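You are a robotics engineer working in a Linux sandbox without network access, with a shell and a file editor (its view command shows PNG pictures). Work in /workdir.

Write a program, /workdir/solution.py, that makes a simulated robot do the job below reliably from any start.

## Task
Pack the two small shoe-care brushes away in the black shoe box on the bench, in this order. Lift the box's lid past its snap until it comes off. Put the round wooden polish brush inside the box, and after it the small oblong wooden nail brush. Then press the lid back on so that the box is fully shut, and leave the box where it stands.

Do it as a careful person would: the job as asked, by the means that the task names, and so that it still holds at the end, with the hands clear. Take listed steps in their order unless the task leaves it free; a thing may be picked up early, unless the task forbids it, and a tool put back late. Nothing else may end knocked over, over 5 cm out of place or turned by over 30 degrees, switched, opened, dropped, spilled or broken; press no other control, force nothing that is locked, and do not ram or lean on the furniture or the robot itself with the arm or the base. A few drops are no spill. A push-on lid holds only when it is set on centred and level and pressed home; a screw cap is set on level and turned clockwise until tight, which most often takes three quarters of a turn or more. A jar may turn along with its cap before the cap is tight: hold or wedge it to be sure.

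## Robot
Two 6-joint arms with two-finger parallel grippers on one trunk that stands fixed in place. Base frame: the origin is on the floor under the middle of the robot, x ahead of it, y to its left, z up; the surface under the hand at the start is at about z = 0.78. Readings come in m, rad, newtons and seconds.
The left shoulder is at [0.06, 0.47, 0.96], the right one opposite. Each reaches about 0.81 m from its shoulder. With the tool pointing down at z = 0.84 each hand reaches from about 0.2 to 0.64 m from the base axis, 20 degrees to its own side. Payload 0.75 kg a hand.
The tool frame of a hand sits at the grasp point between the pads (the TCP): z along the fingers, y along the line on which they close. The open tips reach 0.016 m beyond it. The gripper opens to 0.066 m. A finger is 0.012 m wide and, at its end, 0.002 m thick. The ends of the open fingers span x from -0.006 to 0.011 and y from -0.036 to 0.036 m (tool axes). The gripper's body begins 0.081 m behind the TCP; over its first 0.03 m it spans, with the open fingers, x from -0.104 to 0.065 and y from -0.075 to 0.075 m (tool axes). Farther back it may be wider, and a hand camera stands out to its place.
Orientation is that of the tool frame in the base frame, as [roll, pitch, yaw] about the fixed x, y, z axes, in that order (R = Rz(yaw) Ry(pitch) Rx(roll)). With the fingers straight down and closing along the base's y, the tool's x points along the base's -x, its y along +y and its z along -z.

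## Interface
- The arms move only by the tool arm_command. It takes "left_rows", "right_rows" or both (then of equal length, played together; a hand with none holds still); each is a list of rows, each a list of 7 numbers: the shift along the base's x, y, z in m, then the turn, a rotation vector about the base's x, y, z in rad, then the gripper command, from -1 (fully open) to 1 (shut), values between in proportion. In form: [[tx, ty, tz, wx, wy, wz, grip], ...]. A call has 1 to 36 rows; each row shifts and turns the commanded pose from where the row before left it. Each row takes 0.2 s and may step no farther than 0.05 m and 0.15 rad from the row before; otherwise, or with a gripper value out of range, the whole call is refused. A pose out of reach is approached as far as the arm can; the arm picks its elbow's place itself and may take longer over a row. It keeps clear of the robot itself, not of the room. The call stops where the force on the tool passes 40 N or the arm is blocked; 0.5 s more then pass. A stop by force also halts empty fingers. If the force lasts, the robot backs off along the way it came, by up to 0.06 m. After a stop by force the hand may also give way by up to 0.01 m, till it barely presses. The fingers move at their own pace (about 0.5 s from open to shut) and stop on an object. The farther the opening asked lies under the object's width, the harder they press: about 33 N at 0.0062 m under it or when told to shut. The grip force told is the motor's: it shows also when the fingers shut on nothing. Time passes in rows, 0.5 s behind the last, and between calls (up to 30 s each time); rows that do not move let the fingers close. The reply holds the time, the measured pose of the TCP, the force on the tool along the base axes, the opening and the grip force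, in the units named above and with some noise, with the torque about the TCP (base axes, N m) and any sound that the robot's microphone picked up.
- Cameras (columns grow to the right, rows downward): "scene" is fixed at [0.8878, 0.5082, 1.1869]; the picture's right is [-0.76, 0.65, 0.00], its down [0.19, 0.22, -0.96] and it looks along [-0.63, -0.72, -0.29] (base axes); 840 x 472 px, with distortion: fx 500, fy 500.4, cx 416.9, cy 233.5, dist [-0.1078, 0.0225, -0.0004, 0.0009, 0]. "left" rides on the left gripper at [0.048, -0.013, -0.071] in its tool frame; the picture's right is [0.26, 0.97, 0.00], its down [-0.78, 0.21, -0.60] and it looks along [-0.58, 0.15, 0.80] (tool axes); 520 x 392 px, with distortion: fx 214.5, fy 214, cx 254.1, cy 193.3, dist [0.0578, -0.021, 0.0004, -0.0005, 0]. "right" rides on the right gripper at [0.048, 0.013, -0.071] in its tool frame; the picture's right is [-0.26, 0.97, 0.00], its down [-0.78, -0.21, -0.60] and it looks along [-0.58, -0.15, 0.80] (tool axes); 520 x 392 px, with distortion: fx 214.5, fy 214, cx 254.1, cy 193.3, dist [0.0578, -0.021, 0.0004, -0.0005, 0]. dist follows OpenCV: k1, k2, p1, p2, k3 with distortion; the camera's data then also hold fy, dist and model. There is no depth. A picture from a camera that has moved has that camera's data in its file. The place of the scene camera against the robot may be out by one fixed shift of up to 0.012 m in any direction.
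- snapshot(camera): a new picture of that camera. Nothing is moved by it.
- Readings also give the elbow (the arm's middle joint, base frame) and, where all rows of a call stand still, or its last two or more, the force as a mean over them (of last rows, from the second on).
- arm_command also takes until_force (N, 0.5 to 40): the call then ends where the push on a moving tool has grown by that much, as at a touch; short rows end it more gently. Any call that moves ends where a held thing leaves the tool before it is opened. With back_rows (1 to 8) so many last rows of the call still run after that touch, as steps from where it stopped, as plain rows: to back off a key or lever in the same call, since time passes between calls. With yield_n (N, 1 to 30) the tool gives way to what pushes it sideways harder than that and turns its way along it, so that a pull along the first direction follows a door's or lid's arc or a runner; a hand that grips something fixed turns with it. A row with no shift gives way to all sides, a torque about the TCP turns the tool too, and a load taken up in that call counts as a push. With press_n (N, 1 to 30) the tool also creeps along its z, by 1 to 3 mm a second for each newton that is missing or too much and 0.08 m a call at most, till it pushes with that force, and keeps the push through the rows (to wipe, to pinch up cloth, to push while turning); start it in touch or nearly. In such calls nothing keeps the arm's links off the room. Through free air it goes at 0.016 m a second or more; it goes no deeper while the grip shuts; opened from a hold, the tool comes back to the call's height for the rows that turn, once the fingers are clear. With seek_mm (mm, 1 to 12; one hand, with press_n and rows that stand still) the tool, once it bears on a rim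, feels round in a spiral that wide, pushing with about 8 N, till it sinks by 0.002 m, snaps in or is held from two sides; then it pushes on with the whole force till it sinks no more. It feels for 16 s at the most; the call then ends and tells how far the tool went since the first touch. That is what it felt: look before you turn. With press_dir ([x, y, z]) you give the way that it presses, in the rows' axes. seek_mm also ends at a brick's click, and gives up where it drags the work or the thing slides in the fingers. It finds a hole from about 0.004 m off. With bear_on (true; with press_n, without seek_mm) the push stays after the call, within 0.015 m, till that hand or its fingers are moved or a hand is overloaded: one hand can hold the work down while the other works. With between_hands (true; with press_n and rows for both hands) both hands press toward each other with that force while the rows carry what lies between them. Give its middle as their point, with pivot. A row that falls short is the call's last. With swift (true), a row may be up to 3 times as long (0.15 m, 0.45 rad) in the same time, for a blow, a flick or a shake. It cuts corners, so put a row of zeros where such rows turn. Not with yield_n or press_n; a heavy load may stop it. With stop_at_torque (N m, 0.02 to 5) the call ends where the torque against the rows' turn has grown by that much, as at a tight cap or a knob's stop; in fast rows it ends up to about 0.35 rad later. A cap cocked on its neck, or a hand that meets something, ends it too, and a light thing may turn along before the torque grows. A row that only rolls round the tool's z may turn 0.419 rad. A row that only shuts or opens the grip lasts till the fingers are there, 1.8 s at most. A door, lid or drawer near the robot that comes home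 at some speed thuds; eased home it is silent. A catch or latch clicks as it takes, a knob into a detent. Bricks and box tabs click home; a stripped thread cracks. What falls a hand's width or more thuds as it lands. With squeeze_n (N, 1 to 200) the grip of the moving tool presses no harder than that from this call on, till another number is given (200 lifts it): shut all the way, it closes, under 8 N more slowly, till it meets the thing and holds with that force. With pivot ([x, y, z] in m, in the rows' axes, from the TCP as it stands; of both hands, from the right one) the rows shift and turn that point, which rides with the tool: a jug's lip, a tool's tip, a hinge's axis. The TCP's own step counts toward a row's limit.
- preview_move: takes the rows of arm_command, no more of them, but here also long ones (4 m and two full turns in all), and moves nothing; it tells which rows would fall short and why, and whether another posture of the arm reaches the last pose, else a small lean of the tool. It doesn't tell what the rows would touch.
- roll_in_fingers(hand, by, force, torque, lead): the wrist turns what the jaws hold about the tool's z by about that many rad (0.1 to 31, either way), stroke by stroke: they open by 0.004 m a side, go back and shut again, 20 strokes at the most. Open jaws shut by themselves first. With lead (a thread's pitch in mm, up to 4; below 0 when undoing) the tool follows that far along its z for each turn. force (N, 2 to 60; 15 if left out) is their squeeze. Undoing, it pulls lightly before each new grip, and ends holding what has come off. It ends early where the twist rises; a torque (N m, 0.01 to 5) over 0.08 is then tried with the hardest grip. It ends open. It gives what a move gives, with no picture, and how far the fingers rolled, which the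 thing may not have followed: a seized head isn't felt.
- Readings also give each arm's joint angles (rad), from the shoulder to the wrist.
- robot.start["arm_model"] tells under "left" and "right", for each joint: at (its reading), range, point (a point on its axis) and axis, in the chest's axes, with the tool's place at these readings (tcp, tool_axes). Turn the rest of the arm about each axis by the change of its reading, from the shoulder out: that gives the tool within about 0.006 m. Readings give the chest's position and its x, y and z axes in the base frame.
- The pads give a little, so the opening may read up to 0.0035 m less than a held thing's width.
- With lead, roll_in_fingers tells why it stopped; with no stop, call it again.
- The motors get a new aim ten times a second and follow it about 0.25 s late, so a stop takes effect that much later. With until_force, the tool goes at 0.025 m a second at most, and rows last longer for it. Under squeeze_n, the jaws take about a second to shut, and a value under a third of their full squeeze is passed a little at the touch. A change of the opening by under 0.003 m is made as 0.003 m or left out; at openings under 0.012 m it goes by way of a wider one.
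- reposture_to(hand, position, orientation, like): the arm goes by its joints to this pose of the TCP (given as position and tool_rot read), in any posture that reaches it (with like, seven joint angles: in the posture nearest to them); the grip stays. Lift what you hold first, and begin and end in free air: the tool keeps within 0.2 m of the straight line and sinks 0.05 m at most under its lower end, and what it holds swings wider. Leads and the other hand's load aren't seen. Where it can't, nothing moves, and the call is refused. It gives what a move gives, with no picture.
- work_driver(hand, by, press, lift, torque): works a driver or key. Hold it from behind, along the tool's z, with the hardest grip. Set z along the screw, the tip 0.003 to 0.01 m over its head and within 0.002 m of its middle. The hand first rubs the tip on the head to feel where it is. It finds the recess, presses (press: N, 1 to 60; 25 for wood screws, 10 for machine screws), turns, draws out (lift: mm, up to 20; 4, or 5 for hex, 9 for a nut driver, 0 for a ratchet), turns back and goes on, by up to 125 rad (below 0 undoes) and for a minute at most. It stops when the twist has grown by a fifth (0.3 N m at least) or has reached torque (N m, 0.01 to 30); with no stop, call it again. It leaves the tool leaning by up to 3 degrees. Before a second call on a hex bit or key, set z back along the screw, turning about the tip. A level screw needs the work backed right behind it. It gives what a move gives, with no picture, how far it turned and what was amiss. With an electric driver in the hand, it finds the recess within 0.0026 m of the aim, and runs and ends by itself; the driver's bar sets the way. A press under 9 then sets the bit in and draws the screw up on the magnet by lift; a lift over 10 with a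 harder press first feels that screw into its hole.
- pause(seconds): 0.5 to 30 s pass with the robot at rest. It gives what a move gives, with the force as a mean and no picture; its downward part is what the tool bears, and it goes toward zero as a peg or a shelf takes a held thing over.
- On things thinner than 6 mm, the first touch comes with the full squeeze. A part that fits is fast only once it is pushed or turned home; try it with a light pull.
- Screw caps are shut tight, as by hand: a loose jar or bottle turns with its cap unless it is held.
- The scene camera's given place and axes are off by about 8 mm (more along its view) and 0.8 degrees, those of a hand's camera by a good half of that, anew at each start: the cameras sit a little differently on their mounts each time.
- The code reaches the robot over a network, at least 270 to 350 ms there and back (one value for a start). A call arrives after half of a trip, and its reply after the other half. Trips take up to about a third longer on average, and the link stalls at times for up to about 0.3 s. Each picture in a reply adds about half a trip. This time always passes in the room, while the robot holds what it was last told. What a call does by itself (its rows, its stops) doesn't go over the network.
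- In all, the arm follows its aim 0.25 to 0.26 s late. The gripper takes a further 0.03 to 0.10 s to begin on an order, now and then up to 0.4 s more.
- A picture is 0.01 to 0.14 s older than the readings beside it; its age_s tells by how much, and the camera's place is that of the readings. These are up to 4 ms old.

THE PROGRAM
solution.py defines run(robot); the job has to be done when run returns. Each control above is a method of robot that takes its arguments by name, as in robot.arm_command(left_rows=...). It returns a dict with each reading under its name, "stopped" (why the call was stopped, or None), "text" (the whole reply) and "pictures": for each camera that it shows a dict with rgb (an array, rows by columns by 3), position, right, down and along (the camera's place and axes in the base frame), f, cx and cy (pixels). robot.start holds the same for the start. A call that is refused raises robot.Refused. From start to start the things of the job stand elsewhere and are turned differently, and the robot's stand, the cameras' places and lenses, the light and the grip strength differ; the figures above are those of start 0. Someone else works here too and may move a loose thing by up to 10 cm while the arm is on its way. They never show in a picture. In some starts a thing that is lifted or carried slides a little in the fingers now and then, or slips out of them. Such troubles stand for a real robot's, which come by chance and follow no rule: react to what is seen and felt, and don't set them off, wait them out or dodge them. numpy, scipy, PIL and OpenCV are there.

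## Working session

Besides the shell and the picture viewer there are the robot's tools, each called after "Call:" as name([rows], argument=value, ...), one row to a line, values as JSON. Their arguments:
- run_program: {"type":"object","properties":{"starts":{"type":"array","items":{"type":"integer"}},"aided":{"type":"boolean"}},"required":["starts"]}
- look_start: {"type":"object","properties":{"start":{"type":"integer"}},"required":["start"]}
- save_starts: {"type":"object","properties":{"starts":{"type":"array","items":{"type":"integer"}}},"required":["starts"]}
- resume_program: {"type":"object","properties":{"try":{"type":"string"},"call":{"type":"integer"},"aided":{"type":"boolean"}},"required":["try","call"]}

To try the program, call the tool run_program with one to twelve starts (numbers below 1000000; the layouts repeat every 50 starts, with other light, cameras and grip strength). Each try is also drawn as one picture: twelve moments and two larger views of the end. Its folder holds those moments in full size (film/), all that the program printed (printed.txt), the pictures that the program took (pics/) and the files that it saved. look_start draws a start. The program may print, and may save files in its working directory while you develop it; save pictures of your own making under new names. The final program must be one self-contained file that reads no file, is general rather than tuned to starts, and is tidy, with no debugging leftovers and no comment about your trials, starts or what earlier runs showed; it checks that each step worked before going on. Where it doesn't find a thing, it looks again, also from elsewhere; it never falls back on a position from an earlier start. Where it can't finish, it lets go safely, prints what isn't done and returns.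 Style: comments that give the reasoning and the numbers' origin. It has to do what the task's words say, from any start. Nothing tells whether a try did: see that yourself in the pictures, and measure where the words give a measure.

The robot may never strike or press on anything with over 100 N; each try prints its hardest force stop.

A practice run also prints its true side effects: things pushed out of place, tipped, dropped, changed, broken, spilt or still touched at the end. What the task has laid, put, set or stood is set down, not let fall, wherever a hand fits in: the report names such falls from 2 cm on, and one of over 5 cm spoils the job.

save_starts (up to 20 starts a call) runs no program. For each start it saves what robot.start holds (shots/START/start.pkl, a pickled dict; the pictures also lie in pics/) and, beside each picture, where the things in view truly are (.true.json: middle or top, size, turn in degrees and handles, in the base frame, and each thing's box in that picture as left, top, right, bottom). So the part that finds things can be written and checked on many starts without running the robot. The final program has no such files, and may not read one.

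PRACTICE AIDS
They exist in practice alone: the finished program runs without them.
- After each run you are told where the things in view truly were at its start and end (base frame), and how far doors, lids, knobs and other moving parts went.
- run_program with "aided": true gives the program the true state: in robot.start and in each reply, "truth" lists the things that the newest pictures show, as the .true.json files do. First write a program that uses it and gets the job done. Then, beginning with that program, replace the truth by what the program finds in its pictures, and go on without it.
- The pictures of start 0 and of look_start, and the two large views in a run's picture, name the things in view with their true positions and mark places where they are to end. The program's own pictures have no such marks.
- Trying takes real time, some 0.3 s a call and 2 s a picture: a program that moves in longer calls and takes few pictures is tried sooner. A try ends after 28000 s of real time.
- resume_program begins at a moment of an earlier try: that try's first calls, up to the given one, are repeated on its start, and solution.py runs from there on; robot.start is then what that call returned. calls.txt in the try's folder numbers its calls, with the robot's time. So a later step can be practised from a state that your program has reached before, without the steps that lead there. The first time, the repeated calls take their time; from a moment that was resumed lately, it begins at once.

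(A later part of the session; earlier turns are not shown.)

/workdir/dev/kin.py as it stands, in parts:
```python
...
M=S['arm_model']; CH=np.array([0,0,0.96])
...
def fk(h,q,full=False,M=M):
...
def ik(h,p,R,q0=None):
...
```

View /workdir/dev/o.png

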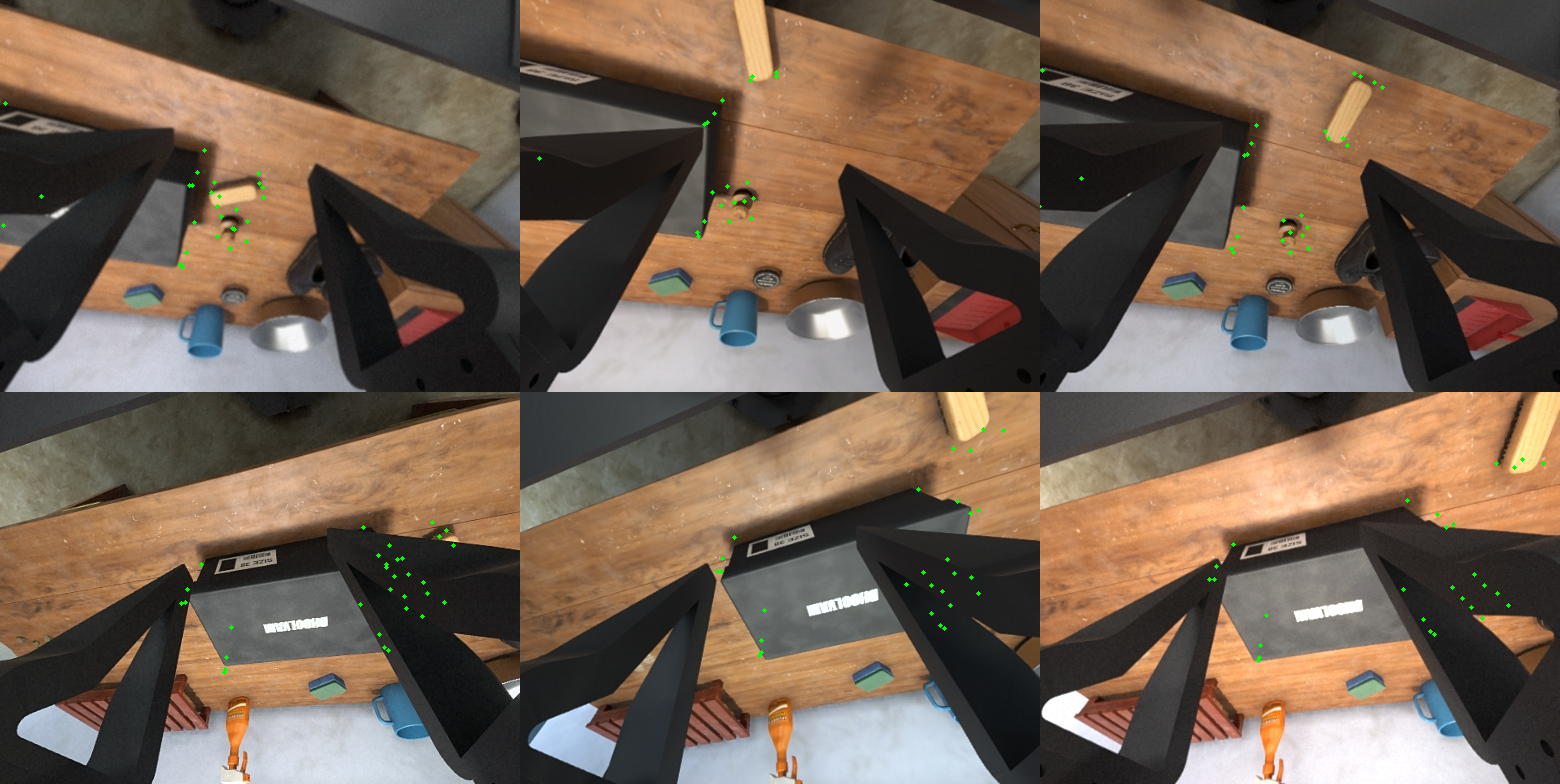

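```bash
cd /workdir && cat > dev/lib0.py <<'EOF'
import numpy as np, pickle
from scipy.spatial.transform import Rotation as Rot
np.set_printoptions(precision=4,suppress=True,linewidth=200)
def frame(z,y):
    z=np.array(z,float); z/=np.linalg.norm(z); y=np.array(y,float); y=y-z*(y@z); y/=np.linalg.norm(y)
    return np.c_[np.cross(y,z),y,z]
def rv(R): return Rot.from_matrix(R).as_rotvec()
class B:
    def __init__(s,robot):
        s.r=robot; s.last=robot.start; s.grip={'left':-1.,'right':-1.}; s.truth={}; s.note(robot.start)
    def note(s,r):
        s.last=r
        for t in (r.get('truth') or []):
            s.truth[t['name']]=t
    def pose(s,h):
        return np.array(s.last[h+'_position']),Rot.from_euler('xyz',s.last[h+'_tool_rot']).as_matrix()
    def show(s,tag,hs=('left','right')):
        r=s.last
        print(f"[{tag}] t={r['time']} stopped={r['stopped']} pics={list(r.get('pictures',{}))}")
        for h in hs:
            print('   ',h,r[h+'_position'],r[h+'_tool_rot'],'F',r[h+'_contact_force'],'T',r[h+'_wrist_torque'],'op',r[h+'_opening'],r[h+'_gripper_force'])
    def things(s,names=('box lid','shoe box')):
        for n in names:
            t=s.truth[n]; print('      ',n,t['centre'],t['yaw'],t['tilt'],t['foot_top_z'])
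    def rows(s,**kw):
        r=s.r.arm_command(**kw); s.note(r); return r
    def step(s,d,n=None,v=0.03,w=0.12,hold=0,**kw):
        # d: {hand:(shift,rotvec)}
        if n is None:
            n=max(1,int(np.ceil(max(max(np.linalg.norm(a)/v,np.linalg.norm(b)/w) for a,b in d.values()))))
        k=0
        while k<n:
            m=min(36-hold,n-k); k+=m
            r=s.rows(**{h+'_rows':[[*map(float,np.array(a)/n),*map(float,np.array(b)/n),s.grip[h]]]*m+[[0.]*6+[s.grip[h]]]*hold for h,(a,b) in d.items()},**kw)
            if r['stopped']: break
        return r
    def go(s,tg,**kw):
        d={}
        for h,(p,R) in tg.items():
            p0,R0=s.pose(h); d[h]=(np.array(p)-p0, rv(R@R0.T) if R is not None else np.zeros(3))
        return s.step(d,**kw)
    def err(s,tg):
        for h,(p,R) in tg.items():
            p0,R0=s.pose(h); print('    err',h,np.round((p0-p)*1000,1),np.round(np.degrees(rv(R0@R.T)),1),s.last[h+'_joint angles'])
EOF
cat > dev/ikt.py <<'EOF'
import sys; sys.path.insert(0,'dev')
from kin import *
np.set_printoptions(precision=3,suppress=True)
for bx,by in [(0.51,-0.15),(0.46,-0.05),(0.51,-0.05),(0.46,-0.15)]:
  for tilt in (20,35,50):
    a=np.radians(tilt)
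    for h,sg in (('left',1),('right',-1)):
      for ys in (1,-1):
        R=frame([0,-sg*np.sin(a),-np.cos(a)],[ys,0,0])
        p=np.array([bx,by+sg*0.16,0.882])-0.016*R[:,2]
        q,e=ik(h,p,R)
        print(bx,by,tilt,h,ys,'camside',R[:,0],q,round(e,4))
EOF
python3 dev/ikt.py | head -24
```

```text
0.51 -0.15 20 left 1 camside [ 0.     0.94  -0.342] [ 0.709  1.168  0.     0.196  0.262  1.546 -0.838] 0.0001
0.51 -0.15 20 left -1 camside [ 0.    -0.94   0.342] [0.709 1.168 0.    0.196 0.263 1.545 2.304] 0.0
0.51 -0.15 20 right 1 camside [-0.     0.94   0.342] [0.189 0.447 0.    1.536 0.383 1.12  1.597] 0.0
0.51 -0.15 20 right -1 camside [-0.    -0.94  -0.342] [ 0.19   0.447  0.     1.536  0.381  1.12  -1.543] 0.0
0.51 -0.15 35 left 1 camside [ 0.     0.819 -0.574] [ 0.642  0.861  0.     0.883  0.55   1.071 -1.118] 0.0
0.51 -0.15 35 left -1 camside [ 0.    -0.819  0.574] [0.642 0.86  0.    0.884 0.552 1.07  2.022] 0.0
0.51 -0.15 35 right 1 camside [-0.     0.819  0.574] [0.08  0.465 0.    1.603 0.687 1.126 1.329] 0.0
0.51 -0.15 35 right -1 camside [-0.    -0.819 -0.574] [ 0.081  0.465  0.     1.602  0.685  1.125 -1.812] 0.0
0.51 -0.15 50 left 1 camside [ 0.     0.643 -0.766] [ 0.58   0.802  0.     1.127  0.952  0.904 -1.492] 0.0
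0.51 -0.15 50 left -1 camside [ 0.    -0.643  0.766] [0.58  0.802 0.    1.127 0.955 0.904 1.647] 0.0
0.51 -0.15 50 right 1 camside [-0.     0.643  0.766] [-0.012  0.526  0.     1.643  0.961  1.209  1.083] 0.0
0.51 -0.15 50 right -1 camside [-0.    -0.643 -0.766] [-0.011  0.526  0.     1.643  0.959  1.208 -2.058] 0.0
0.46 -0.05 20 left 1 camside [ 0.     0.94  -0.342] [ 0.621  0.555  0.     1.352  0.326  1.05  -1.087] 0.0
0.46 -0.05 20 left -1 camside [ 0.    -0.94   0.342] [0.621 0.555 0.    1.352 0.327 1.049 2.053] 0.0
0.46 -0.05 20 right 1 camside [-0.     0.94   0.342] [0.435 0.395 0.    1.621 0.377 1.006 1.821] 0.0
0.46 -0.05 20 right -1 camside [-0.    -0.94  -0.342] [ 0.436  0.395  0.     1.62   0.375  1.006 -1.319] 0.0
0.46 -0.05 35 left 1 camside [ 0.     0.819 -0.574] [ 0.534  0.503  0.     1.535  0.688  0.889 -1.424] 0.0
0.46 -0.05 35 left -1 camside [ 0.    -0.819  0.574] [0.533 0.503 0.    1.536 0.69  0.889 1.715] 0.0
0.46 -0.05 35 right 1 camside [-0.     0.819  0.574] [0.328 0.383 0.    1.741 0.736 0.943 1.475] 0.0
0.46 -0.05 35 right -1 camside [-0.    -0.819 -0.574] [ 0.329  0.382  0.     1.74   0.734  0.943 -1.665] 0.0
0.46 -0.05 50 left 1 camside [ 0.     0.643 -0.766] [ 0.453  0.512  0.     1.668  1.117  0.872 -1.845] 0.0
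0.46 -0.05 50 left -1 camside [ 0.    -0.643  0.766] [0.453 0.512 0.    1.668 1.119 0.873 1.295] 0.0
0.46 -0.05 50 right 1 camside [-0.     0.643  0.766] [0.232 0.424 0.    1.826 1.09  0.999 1.119] 0.0
0.46 -0.05 50 right -1 camside [-0.    -0.643 -0.766] [ 0.233  0.423  0.     1.826  1.089  0.999 -2.02 ] 0.0
```

```bash
cd /workdir && cat > dev/e1.py <<'EOF'
def run(robot):
    b=B(robot)
    c=np.array(b.truth['box lid']['centre'])
    a=np.radians(35)
    Rl=frame([0,-np.sin(a),-np.cos(a)],[-1,0,0]); Rr=frame([0,np.sin(a),-np.cos(a)],[1,0,0])
    def tg(gap,z):
        return {'left':(np.array([c[0],c[1]+0.16+gap,z])-0.016*Rl[:,2],Rl),'right':(np.array([c[0],c[1]-0.16-gap,z])-0.016*Rr[:,2],Rr)}
    t=tg(0.03,1.0)
    r=b.go(t); b.show('above'); b.err(t); print(r['text'])
    b.step({'left':([0,0,0],[0,0,0]),'right':([0,0,0],[0,0,0])},n=3); b.show('zero'); b.err(t)
    b.step({'left':([0,0,0],[0,0,0]),'right':([0,0,0],[0,0,0])},n=3); b.show('zero'); b.err(t)
    for i in range(2):
        b.go(t); b.show('corr'); b.err(t)
    t=tg(0.02,0.882)
    for i in range(3):
        b.go(t); b.show('down'); b.err(t)
    for cam in ('scene','left','right'): b.note({**b.last,**robot.snapshot(camera=cam)})
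    b.things()
    for i in range(6):
        b.step({'left':([0,-0.006,0],[0,0,0]),'right':([0,0.006,0],[0,0,0])},n=2,hold=2); b.show('in'); b.things()
    for i in range(8):
        b.step({'left':([0,0,0.006],[0,0,0]),'right':([0,0,0.006],[0,0,0])},n=2,hold=2); b.show('up'); b.things()
    print(b.last['text'])
EOF
cat dev/lib0.py dev/e1.py > solution.py
```

```text
(no output)
```

Call:
run_program(starts=[1], aided=true)

```text
start 1: the program ran to its end; ended at 37 s after 25 calls; force stops 0; side effects: shoe box/cap is still touched; picture: runs/002_start1/film.png
truly, at the start (base frame, m): shoe box middle [0.46, -0.05, 0.838], turned -90.0 degrees; round polish brush middle [0.542, 0.164, 0.811], turned 27.0 degrees; nail brush middle [0.268, 0.145, 0.797], turned 22.0 degrees; box lid middle [0.46, -0.05, 0.882], turned -90.0 degrees
truly, at the end (base frame, m): shoe box middle [0.46, -0.05, 0.844], turned -92.0 degrees; round polish brush middle [0.542, 0.164, 0.811], turned 27.0 degrees; nail brush middle [0.268, 0.145, 0.797], turned 22.0 degrees; box lid middle [0.46, -0.049, 0.888], turned -92.0 degrees; black polish lid middle [0.805, 0.27, 0.799], turned -90.0 degrees; black polish tin middle [0.805, 0.27, 0.79], turned -90.0 degrees; sponge middle [0.87, 0.01, 0.796]
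0 [0.78, 0.896]
[up] t=32.1 stopped=None pics=[]
    left [0.4681, 0.127, 0.8897] [3.115, -0.551, -1.55] F [-3.3, 20.0, -8.9] T [-0.13, -0.21, -0.31] op 0.0661 0.1
    right [0.4627, -0.2257, 0.8939] [-3.112, -0.563, 1.564] F [-3.0, -18.6, -10.5] T [0.11, -0.32, 0.31] op 0.0659 0.1
       box lid [0.459, -0.048, 0.882] -92.0 0 [0.864, 0.9]
       shoe box [0.459, -0.048, 0.838] -92.0 0 [0.78, 0.896]
[up] t=33.8 stopped=None pics=[]
    left [0.4693, 0.1265, 0.8937] [3.114, -0.546, -1.55] F [-1.8, 19.1, -9.5] T [-0.1, -0.18, -0.34] op 0.0661 0.0
    right [0.4627, -0.2255, 0.8988] [-3.114, -0.562, 1.566] F [-2.6, -19.2, -10.9] T [0.13, -0.28, 0.35] op 0.0659 0.0
       box lid [0.459, -0.048, 0.882] -92.0 0 [0.864, 0.9]
       shoe box [0.459, -0.048, 0.838] -92.0 0 [0.78, 0.896]
[up] t=35.4 stopped=None pics=[]
    left [0.4702, 0.1264, 0.8976] [3.112, -0.545, -1.552] F [-1.9, 19.5, -9.6] T [-0.12, -0.19, -0.32] op 0.0661 0.0
    right [0.4628, -0.2257, 0.9052] [-3.114, -0.562, 1.566] F [-4.0, -18.8, -10.3] T [0.13, -0.28, 0.31] op 0.0659 0.1
       box lid [0.459, -0.049, 0.884] -92.0 1 [0.864, 0.904]
       shoe box [0.459, -0.049, 0.84] -92.0 1 [0.78, 0.9]
[up] t=37.1 stopped=None pics=[]
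    left [0.4696, 0.1269, 0.9038] [3.11, -0.545, -1.55] F [0.8, 17.9, -10.5] T [-0.06, -0.13, -0.36] op 0.0661 0.2
    right [0.463, -0.2254, 0.9123] [-3.115, -0.564, 1.565] F [-3.2, -18.3, -11.2] T [0.12, -0.3, 0.3] op 0.0659 0.1
       box lid [0.46, -0.048, 0.888] -92.0 2 [0.864, 0.912]
       shoe box [0.459, -0.05, 0.844] -92.0 2 [0.78, 0.907]
time: 37.1
left_position: [0.4696, 0.1269, 0.9038]
left_tool_rot: [3.11, -0.545, -1.55]
left_contact_force: [0.8, 17.9, -10.5]
left_mean force: [-0.86, 18.2, -10.91]
left_wrist_torque: [-0.06, -0.13, -0.36]
left_opening: 0.0661
left_gripper_force: 0.2
left_joint angles: [0.525, 0.522, 0.0, 1.445, 0.583, 0.984, 1.826]
left_elbow: [0.2341, 0.369, 1.19]
right_position: [0.463, -0.2254, 0.9123]
right_tool_rot: [-3.115, -0.564, 1.565]
right_contact_force: [-3.2, -18.3, -11.2]
right_mean force: [-3.13, -18.37, -10.44]
right_wrist_torque: [0.12, -0.3, 0.3]
right_opening: 0.0659
right_gripper_force: 0.1
right_joint angles: [0.326, 0.37, 0.0, 1.676, 0.644, 1.026, 1.571]
right_elbow: [0.2149, -0.4171, 1.218]
left joints allow a turn about the tool's z of: [4.887, -1.222]
right joints allow a turn about the tool's z of: [1.396, -4.538]
chest position: [0.0001, -0.0, 0.96]
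chest axes: [[1.0, 0.0, 0.0], [0.0, 1.0, 0.0], [0.0, 0.0, 1.0]]
```

```bash
cd /workdir && ls runs/002_start1 runs/002_start1/pics runs/002_start1/film; grep -v "^left_\|^right_\|^chest" runs/002_start1/printed.txt | head -130 | cut -c1-170
```

```text
runs/002_start1:
calls.txt
film
film.png
pics
printed.txt
solution.py

runs/002_start1/film:
00_0s.png
01_6s.png
02_6s.png
03_12s.png
04_13s.png
05_19s.png
06_19s.png
07_25s.png
08_32s.png
09_37s.png
10_37s.png
11_37s.png

runs/002_start1/pics:
000_left.json
000_left.png
000_right.json
000_right.png
000_scene.json
000_scene.png
011_scene.json
011_scene.png
012_left.json
012_left.png
013_right.json
013_right.png
[above] t=3.5 stopped=None pics=[]
    left [0.4576, 0.1508, 1.0172] [-3.122, -0.588, -1.583] F [2.0, -1.2, 6.3] T [0.25, 0.08, -0.16] op 0.0661 0.1
    right [0.4574, -0.2498, 1.021] [3.119, -0.59, 1.585] F [4.3, 0.2, 7.7] T [-0.14, 0.22, 0.2] op 0.0661 0.1
    err left [-2.4  1.6  4.1] [ 1.3 -0.9 -0.1] [0.485, 0.316, 0.0, 1.4, 0.553, 1.173, 1.895]
    err right [-2.6 -0.6  7.9] [-1.2 -1.1  0.1] [0.271, 0.188, 0.0, 1.573, 0.597, 1.248, 1.677]
time: 3.5
left joints allow a turn about the tool's z of: [4.887, -1.047]
right joints allow a turn about the tool's z of: [1.396, -4.712]
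[zero] t=5.0 stopped=None pics=[]
    left [0.4579, 0.1508, 1.0155] [-3.126, -0.586, -1.578] F [1.2, -0.6, 6.1] T [0.23, 0.18, -0.2] op 0.0661 0.1
    right [0.4576, -0.2498, 1.0203] [3.122, -0.594, 1.578] F [2.5, 1.0, 6.5] T [-0.17, 0.22, 0.2] op 0.0661 0.0
    err left [-2.1  1.6  2.4] [ 1.4 -0.7  0.1] [0.485, 0.318, 0.0, 1.401, 0.555, 1.171, 1.897]
    err right [-2.4 -0.6  7.2] [-1.  -0.9 -0.2] [0.269, 0.19, 0.0, 1.574, 0.6, 1.246, 1.679]
[zero] t=6.4 stopped=None pics=[]
    left [0.4579, 0.1509, 1.0151] [-3.128, -0.586, -1.576] F [-0.4, 0.2, 4.9] T [0.21, 0.14, -0.22] op 0.0661 0.0
    right [0.4576, -0.2499, 1.0198] [3.124, -0.593, 1.578] F [1.2, 1.7, 5.7] T [-0.19, 0.25, 0.25] op 0.0661 0.1
    err left [-2.1  1.7  2. ] [ 1.4 -0.6  0.1] [0.485, 0.319, 0.0, 1.401, 0.555, 1.171, 1.897]
    err right [-2.4 -0.7  6.7] [-1.  -0.8 -0.2] [0.269, 0.19, 0.0, 1.574, 0.6, 1.246, 1.679]
[corr] t=7.5 stopped=None pics=[]
    left [0.4601, 0.15, 1.0127] [3.136, -0.611, -1.56] F [-7.1, 2.3, 0.6] T [0.15, 0.01, -0.06] op 0.0661 0.1
    right [0.4611, -0.2503, 1.0144] [3.138, -0.613, 1.567] F [1.5, 1.8, 4.8] T [-0.1, -0.14, -0.09] op 0.0661 0.1
    err left [ 0.1  0.8 -0.4] [-0.   0.3  0.4] [0.475, 0.33, 0.0, 1.403, 0.588, 1.169, 1.883]
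    err right [ 1.1 -1.1  1.3] [ 0.1 -0.2 -0.3] [0.257, 0.209, 0.0, 1.576, 0.627, 1.244, 1.658]
[corr] t=8.6 stopped=None pics=[]
    left [0.4595, 0.1504, 1.0107] [3.128, -0.609, -1.562] F [-17.1, 9.1, -5.8] T [-0.06, -0.19, 0.19] op 0.0661 0.0
    right [0.4607, -0.2504, 1.0123] [-3.14, -0.613, 1.564] F [4.7, 0.4, 6.3] T [-0.17, 0.22, 0.2] op 0.0661 0.1
    err left [-0.5  1.2 -2.4] [0.1 0.6 0.1] [0.473, 0.335, 0.0, 1.401, 0.592, 1.175, 1.878]
    err right [ 0.7 -1.2 -0.8] [ 0.1  0.1 -0.3] [0.257, 0.209, 0.0, 1.581, 0.628, 1.243, 1.656]
[down] t=10.2 stopped=None pics=[]
    left [0.4617, 0.1393, 0.9045] [-3.131, -0.618, -1.58] F [3.3, -0.8, 6.6] T [0.13, 0.14, -0.2] op 0.0661 0.1
    right [0.4598, -0.2397, 0.8976] [-3.135, -0.607, 1.569] F [4.3, 0.1, 6.9] T [-0.05, 0.19, 0.24] op 0.0661 0.0
    err left [1.7 0.1 9.4] [-0.4 -0.5 -0.2] [0.492, 0.461, 0.0, 1.576, 0.702, 0.908, 1.669]
    err right [-0.2 -0.5  2.5] [-0.2  0.3  0.1] [0.283, 0.363, 0.0, 1.761, 0.73, 0.974, 1.442]
[down] t=11.2 stopped=None pics=[]
    left [0.4596, 0.1395, 0.8944] [-3.135, -0.613, -1.578] F [4.0, -1.9, 5.3] T [0.13, 0.23, -0.21] op 0.0661 0.0
    right [0.4603, -0.2389, 0.8941] [3.141, -0.612, 1.572] F [2.9, 0.4, 6.2] T [-0.04, 0.25, 0.27] op 0.0661 0.1
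    err left [-0.4  0.3 -0.7] [-0.1 -0.3 -0.2] [0.496, 0.471, 0.0, 1.595, 0.71, 0.887, 1.653]
    err right [ 0.3  0.3 -1. ] [ 0.1 -0.   0. ] [0.283, 0.368, 0.0, 1.768, 0.74, 0.96, 1.426]
[down] t=12.3 stopped=None pics=[]
    left [0.4585, 0.1395, 0.8927] [3.14, -0.607, -1.564] F [-3.0, 2.9, 4.8] T [-0.09, 0.2, -0.07] op 0.0661 0.1
    right [0.4601, -0.2389, 0.8936] [-3.14, -0.612, 1.571] F [2.9, -0.8, 5.9] T [-0.04, 0.24, 0.24] op 0.0661 0.1
    err left [-1.5  0.3 -2.4] [0.2 0.1 0.3] [0.497, 0.473, 0.0, 1.595, 0.705, 0.885, 1.669]
    err right [ 0.1  0.3 -1.5] [0.1 0.1 0.1] [0.283, 0.368, 0.0, 1.77, 0.74, 0.96, 1.426]
       box lid [0.46, -0.05, 0.882] -90.0 0 [0.864, 0.9]
       shoe box [0.46, -0.05, 0.838] -90.0 0 [0.78, 0.896]
[in] t=15.6 stopped=None pics=[]
    left [0.4563, 0.1337, 0.8888] [3.127, -0.602, -1.557] F [-15.2, 10.5, 1.6] T [-0.01, 0.28, -0.18] op 0.0661 0.1
    right [0.4575, -0.2342, 0.8918] [-3.136, -0.611, 1.574] F [-3.9, -2.6, 4.2] T [-0.06, 0.25, 0.32] op 0.0661 0.0
       box lid [0.46, -0.05, 0.882] -90.0 0 [0.864, 0.9]
       shoe box [0.46, -0.05, 0.838] -90.0 0 [0.78, 0.896]
[in] t=17.2 stopped=None pics=[]
    left [0.4569, 0.1273, 0.8883] [3.127, -0.602, -1.557] F [-15.5, 10.6, 1.3] T [-0.11, 0.24, -0.13] op 0.0661 0.0
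    right [0.4553, -0.2284, 0.8887] [-3.126, -0.608, 1.567] F [-15.4, -6.2, 2.0] T [0.0, 0.29, 0.26] op 0.0661 0.0
       box lid [0.46, -0.05, 0.882] -90.0 0 [0.864, 0.9]
       shoe box [0.46, -0.05, 0.838] -90.0 0 [0.78, 0.896]
[in] t=18.8 stopped=None pics=[]
    left [0.4597, 0.1272, 0.8868] [3.131, -0.593, -1.555] F [-16.6, 14.6, 1.2] T [-0.09, 0.19, -0.14] op 0.0661 0.0
    right [0.4566, -0.2266, 0.8869] [-3.133, -0.602, 1.571] F [-14.9, -11.3, 1.9] T [0.13, 0.27, 0.3] op 0.0661 0.1
       box lid [0.46, -0.049, 0.882] -91.0 0 [0.864, 0.9]
       shoe box [0.46, -0.049, 0.838] -91.0 0 [0.78, 0.896]
[in] t=20.5 stopped=None pics=[]
    left [0.4628, 0.1269, 0.8844] [3.137, -0.586, -1.559] F [-15.6, 18.5, 0.5] T [-0.01, 0.22, -0.2] op 0.0661 0.0
    right [0.4589, -0.2264, 0.8857] [-3.138, -0.595, 1.576] F [-15.5, -15.3, 1.9] T [0.15, 0.29, 0.47] op 0.0659 0.0
       box lid [0.46, -0.049, 0.882] -91.0 0 [0.864, 0.9]
       shoe box [0.46, -0.049, 0.838] -91.0 0 [0.78, 0.896]
[in] t=22.1 stopped=None pics=[]
    left [0.466, 0.1266, 0.883] [-3.136, -0.576, -1.566] F [-16.4, 23.9, 0.7] T [-0.04, 0.16, -0.35] op 0.0661 0.0
    right [0.4613, -0.2261, 0.884] [3.136, -0.586, 1.581] F [-16.0, -20.9, 2.3] T [0.15, 0.31, 0.59] op 0.0659 0.0
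       box lid [0.459, -0.049, 0.882] -91.0 0 [0.864, 0.9]
       shoe box [0.459, -0.049, 0.838] -91.0 0 [0.78, 0.896]
[in] t=23.8 stopped=None pics=[]
    left [0.4693, 0.1268, 0.8809] [-3.131, -0.569, -1.569] F [-15.3, 28.8, 1.4] T [0.0, 0.2, -0.5] op 0.0661 0.1
    right [0.4632, -0.226, 0.8845] [3.131, -0.579, 1.585] F [-15.7, -25.5, 1.3] T [0.12, 0.24, 0.66] op 0.0659 0.0
       box lid [0.459, -0.049, 0.882] -92.0 0 [0.864, 0.9]
       shoe box [0.459, -0.049, 0.838] -92.0 0 [0.78, 0.896]
[up] t=25.5 stopped=None pics=[]
    left [0.47, 0.1267, 0.8823] [-3.132, -0.565, -1.568] F [-13.2, 26.8, -1.2] T [-0.11, -0.17, -0.31] op 0.0661 0.0
    right [0.4636, -0.2262, 0.8851] [3.134, -0.576, 1.579] F [-13.8, -23.4, -2.9] T [0.07, -0.3, 0.3] op 0.0659 0.1
       box lid [0.459, -0.049, 0.882] -92.0 0 [0.864, 0.9]
       shoe box [0.459, -0.049, 0.838] -92.0 0 [0.78, 0.896]
[up] t=27.1 stopped=None pics=[]
    left [0.4691, 0.1268, 0.884] [3.14, -0.562, -1.564] F [-9.8, 23.5, -3.4] T [0.03, -0.21, -0.32] op 0.0661 0.1
    right [0.4632, -0.226, 0.886] [-3.138, -0.572, 1.576] F [-11.5, -23.2, -4.3] T [0.08, -0.24, 0.28] op 0.0659 0.0
       box lid [0.459, -0.049, 0.882] -92.0 0 [0.864, 0.9]
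       shoe box [0.459, -0.049, 0.838] -92.0 0 [0.78, 0.896]
[up] t=28.7 stopped=None pics=[]
    left [0.468, 0.127, 0.8846] [3.129, -0.56, -1.557] F [-7.7, 22.6, -5.6] T [-0.11, -0.14, -0.28] op 0.0661 0.1
    right [0.4627, -0.2257, 0.8883] [-3.126, -0.569, 1.569] F [-6.9, -21.2, -7.5] T [0.11, -0.31, 0.31] op 0.0659 0.1
       box lid [0.459, -0.048, 0.882] -92.0 0 [0.864, 0.9]
       shoe box [0.459, -0.048, 0.838] -92.0 0 [0.78, 0.896]
[up] t=30.4 stopped=None pics=[]
    left [0.4684, 0.1268, 0.8878] [3.122, -0.555, -1.553] F [-6.0, 21.7, -8.1] T [-0.13, -0.19, -0.29] op 0.0661 0.0
    right [0.4623, -0.2258, 0.8898] [-3.117, -0.567, 1.564] F [-3.7, -20.4, -9.4] T [0.1, -0.29, 0.3] op 0.0659 0.0
       box lid [0.459, -0.048, 0.882] -92.0 0 [0.864, 0.9]
       shoe box [0.459, -0.048, 0.838] -92.0 0 [0.78, 0.896]
[up] t=32.1 stopped=None pics=[]
    left [0.4681, 0.127, 0.8897] [3.115, -0.551, -1.55] F [-3.3, 20.0, -8.9] T [-0.13, -0.21, -0.31] op 0.0661 0.1
    right [0.4627, -0.2257, 0.8939] [-3.112, -0.563, 1.564] F [-3.0, -18.6, -10.5] T [0.11, -0.32, 0.31] op 0.0659 0.1
       box lid [0.459, -0.048, 0.882] -92.0 0 [0.864, 0.9]
       shoe box [0.459, -0.048, 0.838] -92.0 0 [0.78, 0.896]
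[up] t=33.8 stopped=None pics=[]
    left [0.4693, 0.1265, 0.8937] [3.114, -0.546, -1.55] F [-1.8, 19.1, -9.5] T [-0.1, -0.18, -0.34] op 0.0661 0.0
    right [0.4627, -0.2255, 0.8988] [-3.114, -0.562, 1.566] F [-2.6, -19.2, -10.9] T [0.13, -0.28, 0.35] op 0.0659 0.0
       box lid [0.459, -0.048, 0.882] -92.0 0 [0.864, 0.9]
       shoe box [0.459, -0.048, 0.838] -92.0 0 [0.78, 0.896]
[up] t=35.4 stopped=None pics=[]
    left [0.4702, 0.1264, 0.8976] [3.112, -0.545, -1.552] F [-1.9, 19.5, -9.6] T [-0.12, -0.19, -0.32] op 0.0661 0.0
    right [0.4628, -0.2257, 0.9052] [-3.114, -0.562, 1.566] F [-4.0, -18.8, -10.3] T [0.13, -0.28, 0.31] op 0.0659 0.1
       box lid [0.459, -0.049, 0.884] -92.0 1 [0.864, 0.904]
       shoe box [0.459, -0.049, 0.84] -92.0 1 [0.78, 0.9]
[up] t=37.1 stopped=None pics=[]
    left [0.4696, 0.1269, 0.9038] [3.11, -0.545, -1.55] F [0.8, 17.9, -10.5] T [-0.06, -0.13, -0.36] op 0.0661 0.2
    right [0.463, -0.2254, 0.9123] [-3.115, -0.564, 1.565] F [-3.2, -18.3, -11.2] T [0.12, -0.3, 0.3] op 0.0659 0.1
       box lid [0.46, -0.048, 0.888] -92.0 2 [0.864, 0.912]
       shoe box [0.459, -0.05, 0.844] -92.0 2 [0.78, 0.907]
time: 37.1
left joints allow a turn about the tool's z of: [4.887, -1.222]
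right joints allow a turn about the tool's z of: [1.396, -4.538]
```

View /workdir/runs/002_start1/film.png

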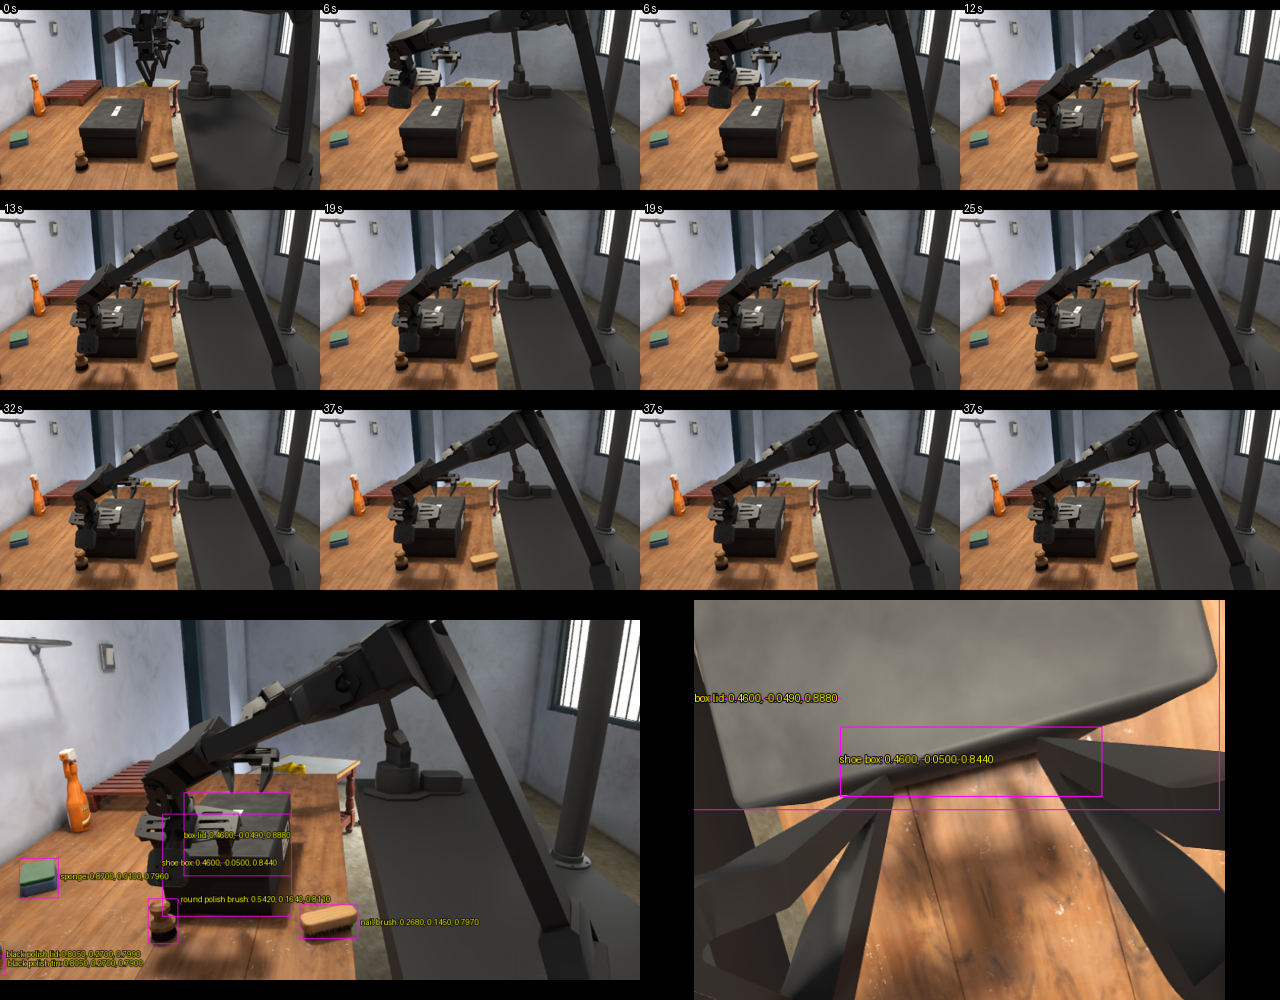

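```bash
cd /workdir && cat runs/002_start1/calls.txt | cut -c1-150 | tail -4; cat > dev/e2.py <<'EOF'
def run(robot):
    b=B(robot)
    Z=[0,0,0]
    def mv(dl,dr,tag,n=3):
        b.step({'left':(dl,Z),'right':(dr,Z)},n=n,hold=4)
        r=b.last; L=b.truth['box lid']; X=b.truth['shoe box']
        print(tag,r['left_position'],r['right_position'],r['left_mean force'],r['right_mean force'],L['centre'],X['centre'],X['tilt'])
    mv([0,0,0.012],[0,0,0.004],'up')
    for i in range(3): mv([0,0,0.008],[0,0,0.008],'up')
    robot.pause(seconds=5)
    robot.snapshot(camera='scene')
    for i in range(8): mv([0,0,-0.008],[0,0,-0.008],'down')
EOF
cat dev/lib0.py dev/e2.py > solution.py
```

```text
22 32.1 s arm_command
23 33.8 s arm_command
24 35.4 s arm_command
25 37.1 s arm_command
```

Call:
resume_program(try="runs/002_start1", call=25, aided=true)

```text
start 1: the program ran to its end; ended at 71 s after 14 calls; force stops 0; side effects: shoe box/cap is still touched; picture: runs/003_start1/film.png
truly, at the start (base frame, m): shoe box middle [0.46, -0.05, 0.838], turned -90.0 degrees; round polish brush middle [0.542, 0.164, 0.811], turned 27.0 degrees; nail brush middle [0.268, 0.145, 0.797], turned 22.0 degrees; box lid middle [0.46, -0.05, 0.882], turned -90.0 degrees
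truly, at the end (base frame, m): shoe box middle [0.474, -0.049, 0.84], turned -92.0 degrees; round polish brush middle [0.542, 0.164, 0.811], turned 27.0 degrees; nail brush middle [0.268, 0.145, 0.797], turned 22.0 degrees; box lid middle [0.475, -0.049, 0.884], turned -92.0 degrees; black school shoe middle [0.61, 0.438, 0.822], turned -89.0 degrees; black polish lid middle [0.805, 0.27, 0.799], turned -90.0 degrees; black polish tin middle [0.805, 0.27, 0.79], turned -90.0 degrees; sponge middle [0.87, 0.01, 0.796]
up [0.4708, 0.1265, 0.9163] [0.4634, -0.2256, 0.9155] [-1.82, 18.99, -10.49] [-3.02, -18.71, -10.98] [0.471, -0.049, 0.892] [0.467, -0.049, 0.848] 6
up [0.4712, 0.1267, 0.9244] [0.4635, -0.2253, 0.9228] [-1.21, 19.7, -10.73] [-2.86, -18.57, -11.03] [0.479, -0.048, 0.896] [0.472, -0.048, 0.852] 9
up [0.4704, 0.1269, 0.9336] [0.4643, -0.2255, 0.9321] [-1.49, 19.55, -10.36] [-1.6, -18.25, -10.8] [0.488, -0.048, 0.901] [0.478, -0.048, 0.857] 13
up [0.4711, 0.1265, 0.9409] [0.4642, -0.2257, 0.9392] [-1.46, 19.51, -10.32] [-3.05, -18.92, -10.59] [0.494, -0.049, 0.904] [0.483, -0.048, 0.861] 15
down [0.4741, 0.1261, 0.9451] [0.4673, -0.226, 0.9426] [8.11, 14.75, -0.55] [11.47, -14.78, 0.8] [0.498, -0.049, 0.905] [0.486, -0.049, 0.863] 16
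down [0.4743, 0.1262, 0.9406] [0.4674, -0.2261, 0.939] [14.04, 10.03, 3.18] [11.61, -14.42, 3.23] [0.496, -0.049, 0.903] [0.485, -0.049, 0.86] 15
down [0.4747, 0.1262, 0.9372] [0.4677, -0.226, 0.9356] [11.24, 11.99, 4.33] [6.62, -16.57, 5.66] [0.494, -0.049, 0.902] [0.483, -0.048, 0.859] 13
down [0.4739, 0.1265, 0.9332] [0.4683, -0.2259, 0.9305] [8.26, 13.78, 5.26] [4.51, -17.33, 6.9] [0.492, -0.048, 0.9] [0.483, -0.048, 0.856] 12
down [0.4736, 0.1265, 0.9284] [0.4689, -0.2257, 0.922] [5.49, 15.5, 6.85] [3.28, -18.28, 6.24] [0.486, -0.048, 0.897] [0.48, -0.048, 0.853] 8
down [0.4739, 0.1268, 0.9202] [0.4678, -0.2257, 0.9134] [5.46, 15.93, 6.7] [4.32, -17.75, 6.45] [0.479, -0.048, 0.892] [0.476, -0.048, 0.848] 5
down [0.4744, 0.1267, 0.9124] [0.4677, -0.2257, 0.9068] [5.27, 16.05, 7.31] [3.98, -17.95, 6.68] [0.475, -0.048, 0.887] [0.473, -0.048, 0.843] 2
down [0.4755, 0.1256, 0.9081] [0.4671, -0.226, 0.898] [4.63, 16.54, 9.54] [4.23, -17.9, 6.95] [0.475, -0.049, 0.884] [0.474, -0.049, 0.84] 1
```

```bash
cd /workdir && python3 -c "
import cv2, numpy as np
a=cv2.imread('runs/002_start1/pics/012_left.png');b=cv2.imread('runs/002_start1/pics/013_right.png')
c=cv2.imread('runs/002_start1/pics/011_scene.png')
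import glob
d=cv2.imread(sorted(glob.glob('runs/003_start1/pics/*scene.png'))[-1])
g=lambda im:(255*(im/255.)**0.6).astype(np.uint8)
top=cv2.resize(np.hstack([a,b]),None,fx=1.6,fy=1.6,interpolation=cv2.INTER_CUBIC)
bot=np.hstack([cv2.resize(x[120:440,130:546],None,fx=2,fy=2,interpolation=cv2.INTER_CUBIC) for x in (c,d)])
cv2.imwrite('dev/o.png',g(np.vstack([top,bot])))
"
```

```text
(no output)
```

View /workdir/dev/o.png

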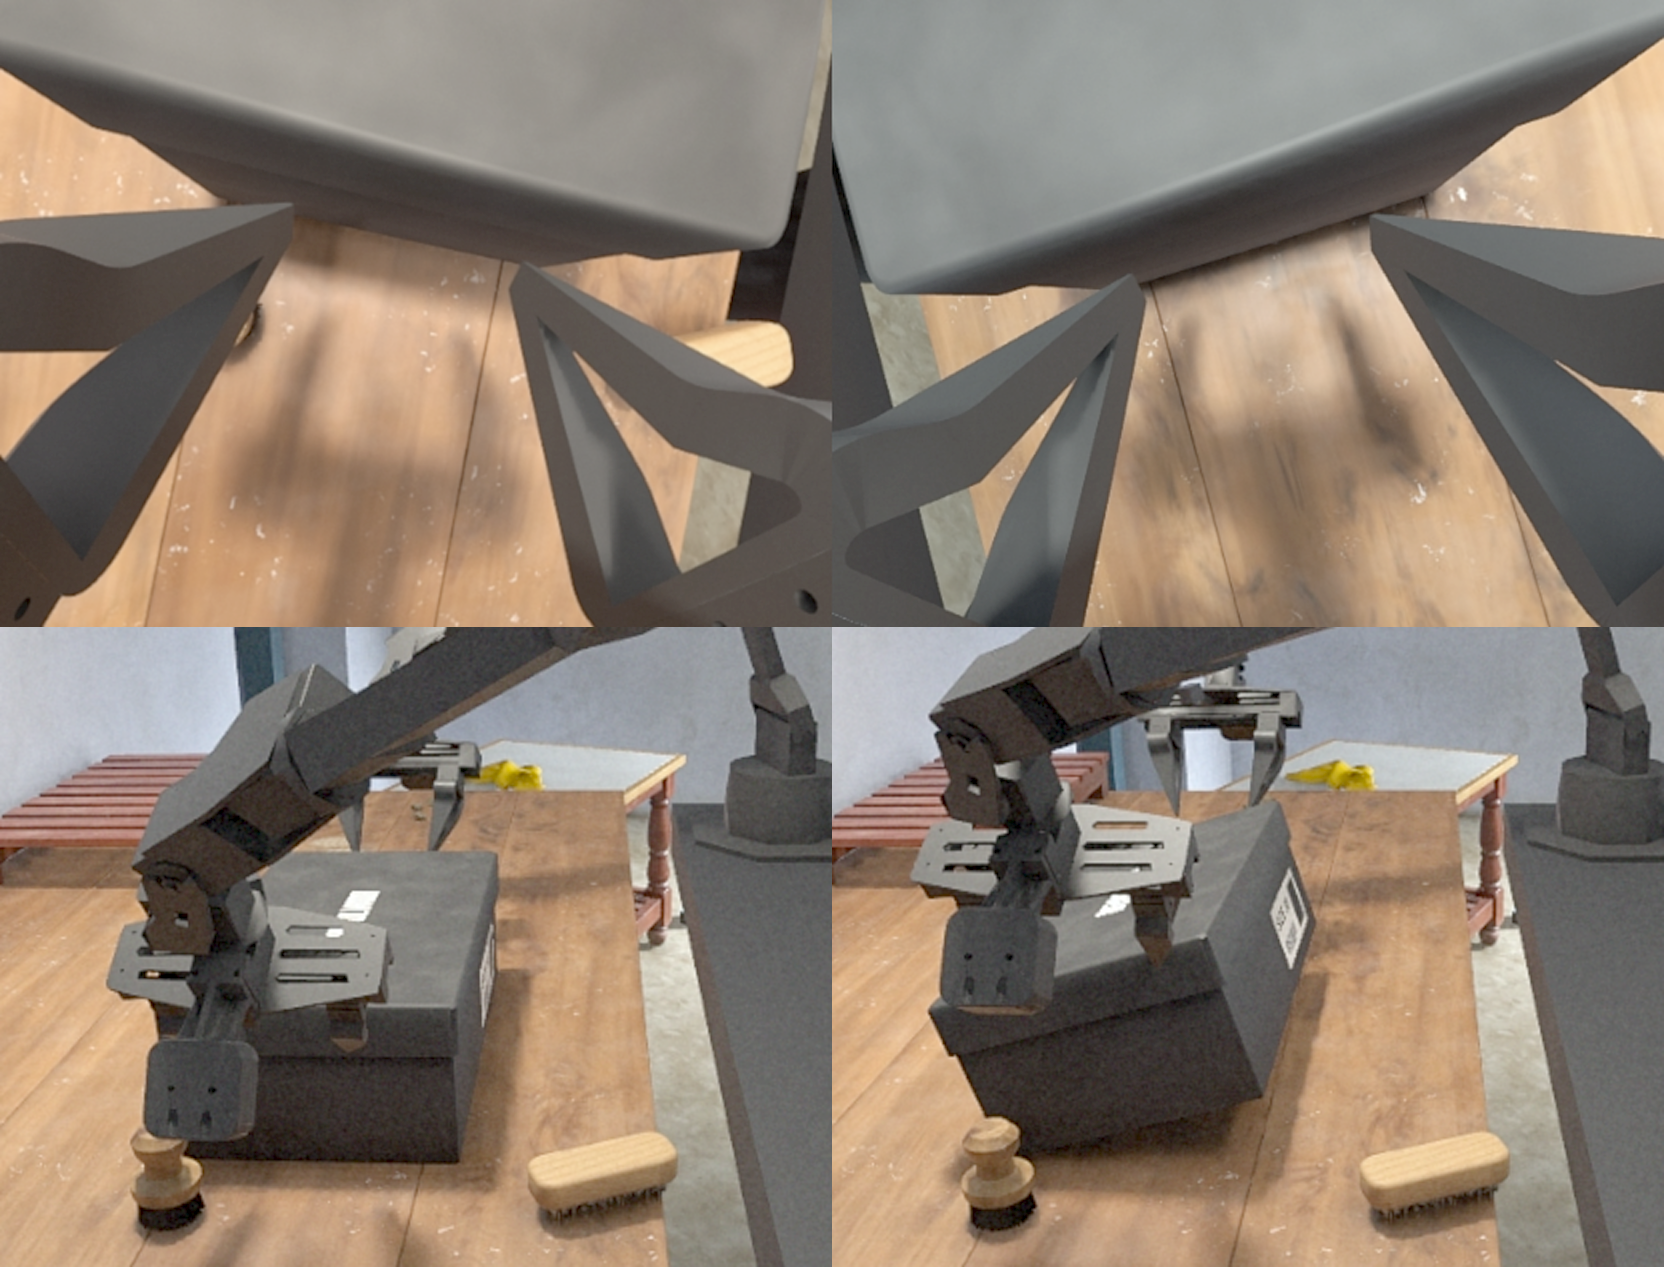

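```bash
cd /workdir && cat > dev/ikt.py <<'EOF'
import sys; sys.path.insert(0,'dev')
from kin import *
np.set_printoptions(precision=2,suppress=True,linewidth=200)
def path(h,ps,q=None):
    q=np.array(M[h]['at']) if q is None else q
    p0,R0=fk(h,q); 
    for name,p,R in ps:
        w=Rot.from_matrix(R@R0.T).as_rotvec(); worst=0
        for s in np.linspace(0,1,12)[1:]:
            q,e=ik(h,p0+(p-p0)*s,Rot.from_rotvec(w*s).as_matrix()@R0,q); worst=max(worst,e)
        p0,R0=p,R
        print('   ',h,name,q,round(worst,4),'elbow',fk(h,q,True)[2][3])
Ry=lambda d:Rot.from_euler('y',d,degrees=True).as_matrix()
if __name__=='__main__':
  for bx,by in [(0.51,-0.15),(0.46,-0.05)]:
    print(bx,by)
    e=np.radians(25)
    R=frame([0,np.cos(e),-np.sin(e)],[-1,0,0]); tip=np.array([bx,by-0.1555,0.858])
    Rp=frame([0,1,0],[0,0,1])
    path('right',[('pry',tip-0.016*R[:,2],R),('roll',tip-0.016*Ry(45)@R[:,2],Ry(45)@R),('pinch',tip+[0,-0.016,0.024],Rp),('lift',tip+[0,-0.016,0.08],Rp),('away',tip+[0,-0.25,0.08],Rp)])
    e=np.radians(45)
    R=frame([0,-np.cos(e),-np.sin(e)],[1,0,0]); tip=np.array([bx,by+0.1555,0.848])
    path('left',[('stop',tip-0.016*R[:,2],R)])
EOF
python3 dev/ikt.py
```

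```text
0.51 -0.15
    right pry [-0.07  0.68  0.    1.66  1.2   1.32 -2.3 ] 0.0 elbow [ 0.29 -0.49  1.16]
    right roll [-0.06  0.9   0.    1.29  1.1   1.68 -1.45] 0.0 elbow [ 0.33 -0.49  1.1 ]
    right pinch [-0.11  0.84  0.    1.61  1.48  1.64 -0.89] 0.0 elbow [ 0.32 -0.5   1.11]
    right lift [-0.11  0.71  0.    1.65  1.49  1.65 -0.79] 0.0 elbow [ 0.3  -0.5   1.15]
    right away [-0.56  0.93  0.    1.18  1.26  2.05 -0.62] 0.0 elbow [ 0.29 -0.62  1.09]
    left stop [ 0.61  0.87  0.    1.07  0.84  0.89 -1.41] 0.0 elbow [0.28 0.32 1.11]
0.46 -0.05
    right pry [ 0.17  0.58  0.    1.87  1.4   1.13 -2.37] 0.0 elbow [ 0.27 -0.43  1.18]
    right roll [ 0.15  0.78  0.    1.56  1.23  1.48 -1.52] 0.0 elbow [ 0.31 -0.43  1.13]
    right pinch [ 0.12  0.75  0.    1.85  1.67  1.51 -1.03] 0.0 elbow [ 0.31 -0.44  1.14]
    right lift [ 0.12  0.6   0.    1.88  1.67  1.5  -0.91] 0.0 elbow [ 0.28 -0.44  1.17]
    right away [-0.43  0.68  0.    1.7   1.25  1.86 -0.86] 0.0 elbow [ 0.27 -0.57  1.16]
    left stop [ 0.49  0.57  0.    1.64  1.04  0.81 -1.79] 0.0 elbow [0.25 0.37 1.18]
```

```bash
cd /workdir && cat >> dev/lib0.py <<'EOF'
    def line(s,tag):
        r=s.last; L=s.truth['box lid']; X=s.truth['shoe box']
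        f=lambda h:np.round(r.get(h+'_mean force',r[h+'_contact_force']),0)
        print(tag,r['stopped'],'L',np.array(r['left_position']),f('left'),'R',np.array(r['right_position']),f('right'),np.array(r['right_wrist_torque']),r['right_opening'],r['right_gripper_force'],'lid',L['centre'],L['yaw'],L['tilt'],L['foot_top_z'],'box',X['centre'],X['yaw'],X['tilt'],X['foot_top_z'])
    def snap(s,*cams):
        for c in cams:
            r=s.r.snapshot(camera=c)
            for t in (r.get('truth') or []): s.truth[t['name']]=t
def Rax(a,d): return Rot.from_euler(a,d,degrees=True).as_matrix()
def gcmd(w): return float(1-2*w/0.066)
Z=np.zeros(3)
EOF
cat > dev/e3.py <<'EOF'
def run(robot):
    b=B(robot)
    c=np.array(b.truth['box lid']['centre'])
    e=np.radians(25); Rr=Rax('z',3)@frame([0,np.cos(e),-np.sin(e)],[-1,0,0])
    e=np.radians(45); Rl=frame([0,-np.cos(e),-np.sin(e)],[1,0,0])
    def tg(gap,dz):
        return {'left':(np.array([c[0],c[1]+0.1555+gap,0.848+dz])-0.016*Rl[:,2],Rl),'right':(np.array([c[0],c[1]-0.1555-gap,0.854+dz])-0.016*Rr[:,2],Rr)}
    b.go({h:(p,None) for h,(p,R) in tg(0.05,0.2).items()})
    b.grip={'left':1.,'right':gcmd(0.03)}
    b.go(tg(0.06,0.15)); b.line('above'); b.err(tg(0.06,0.15))
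    b.snap('left','right')
    b.go(tg(0.06,0.02)); b.snap('left','right')
    for i in range(2): b.go(tg(0.02,0)); b.line('down')
    b.err(tg(0.02,0))
    b.snap('left','right','scene')
    for i in range(5):
        b.step({'left':([0,-0.008,0],Z),'right':([0,0.008,0],Z)},n=2,hold=2); b.line('in')
    b.err(tg(0,0))
    b.snap('left','right','scene')
EOF
cat dev/lib0.py dev/e3.py > solution.py
```

```text
(no output)
```

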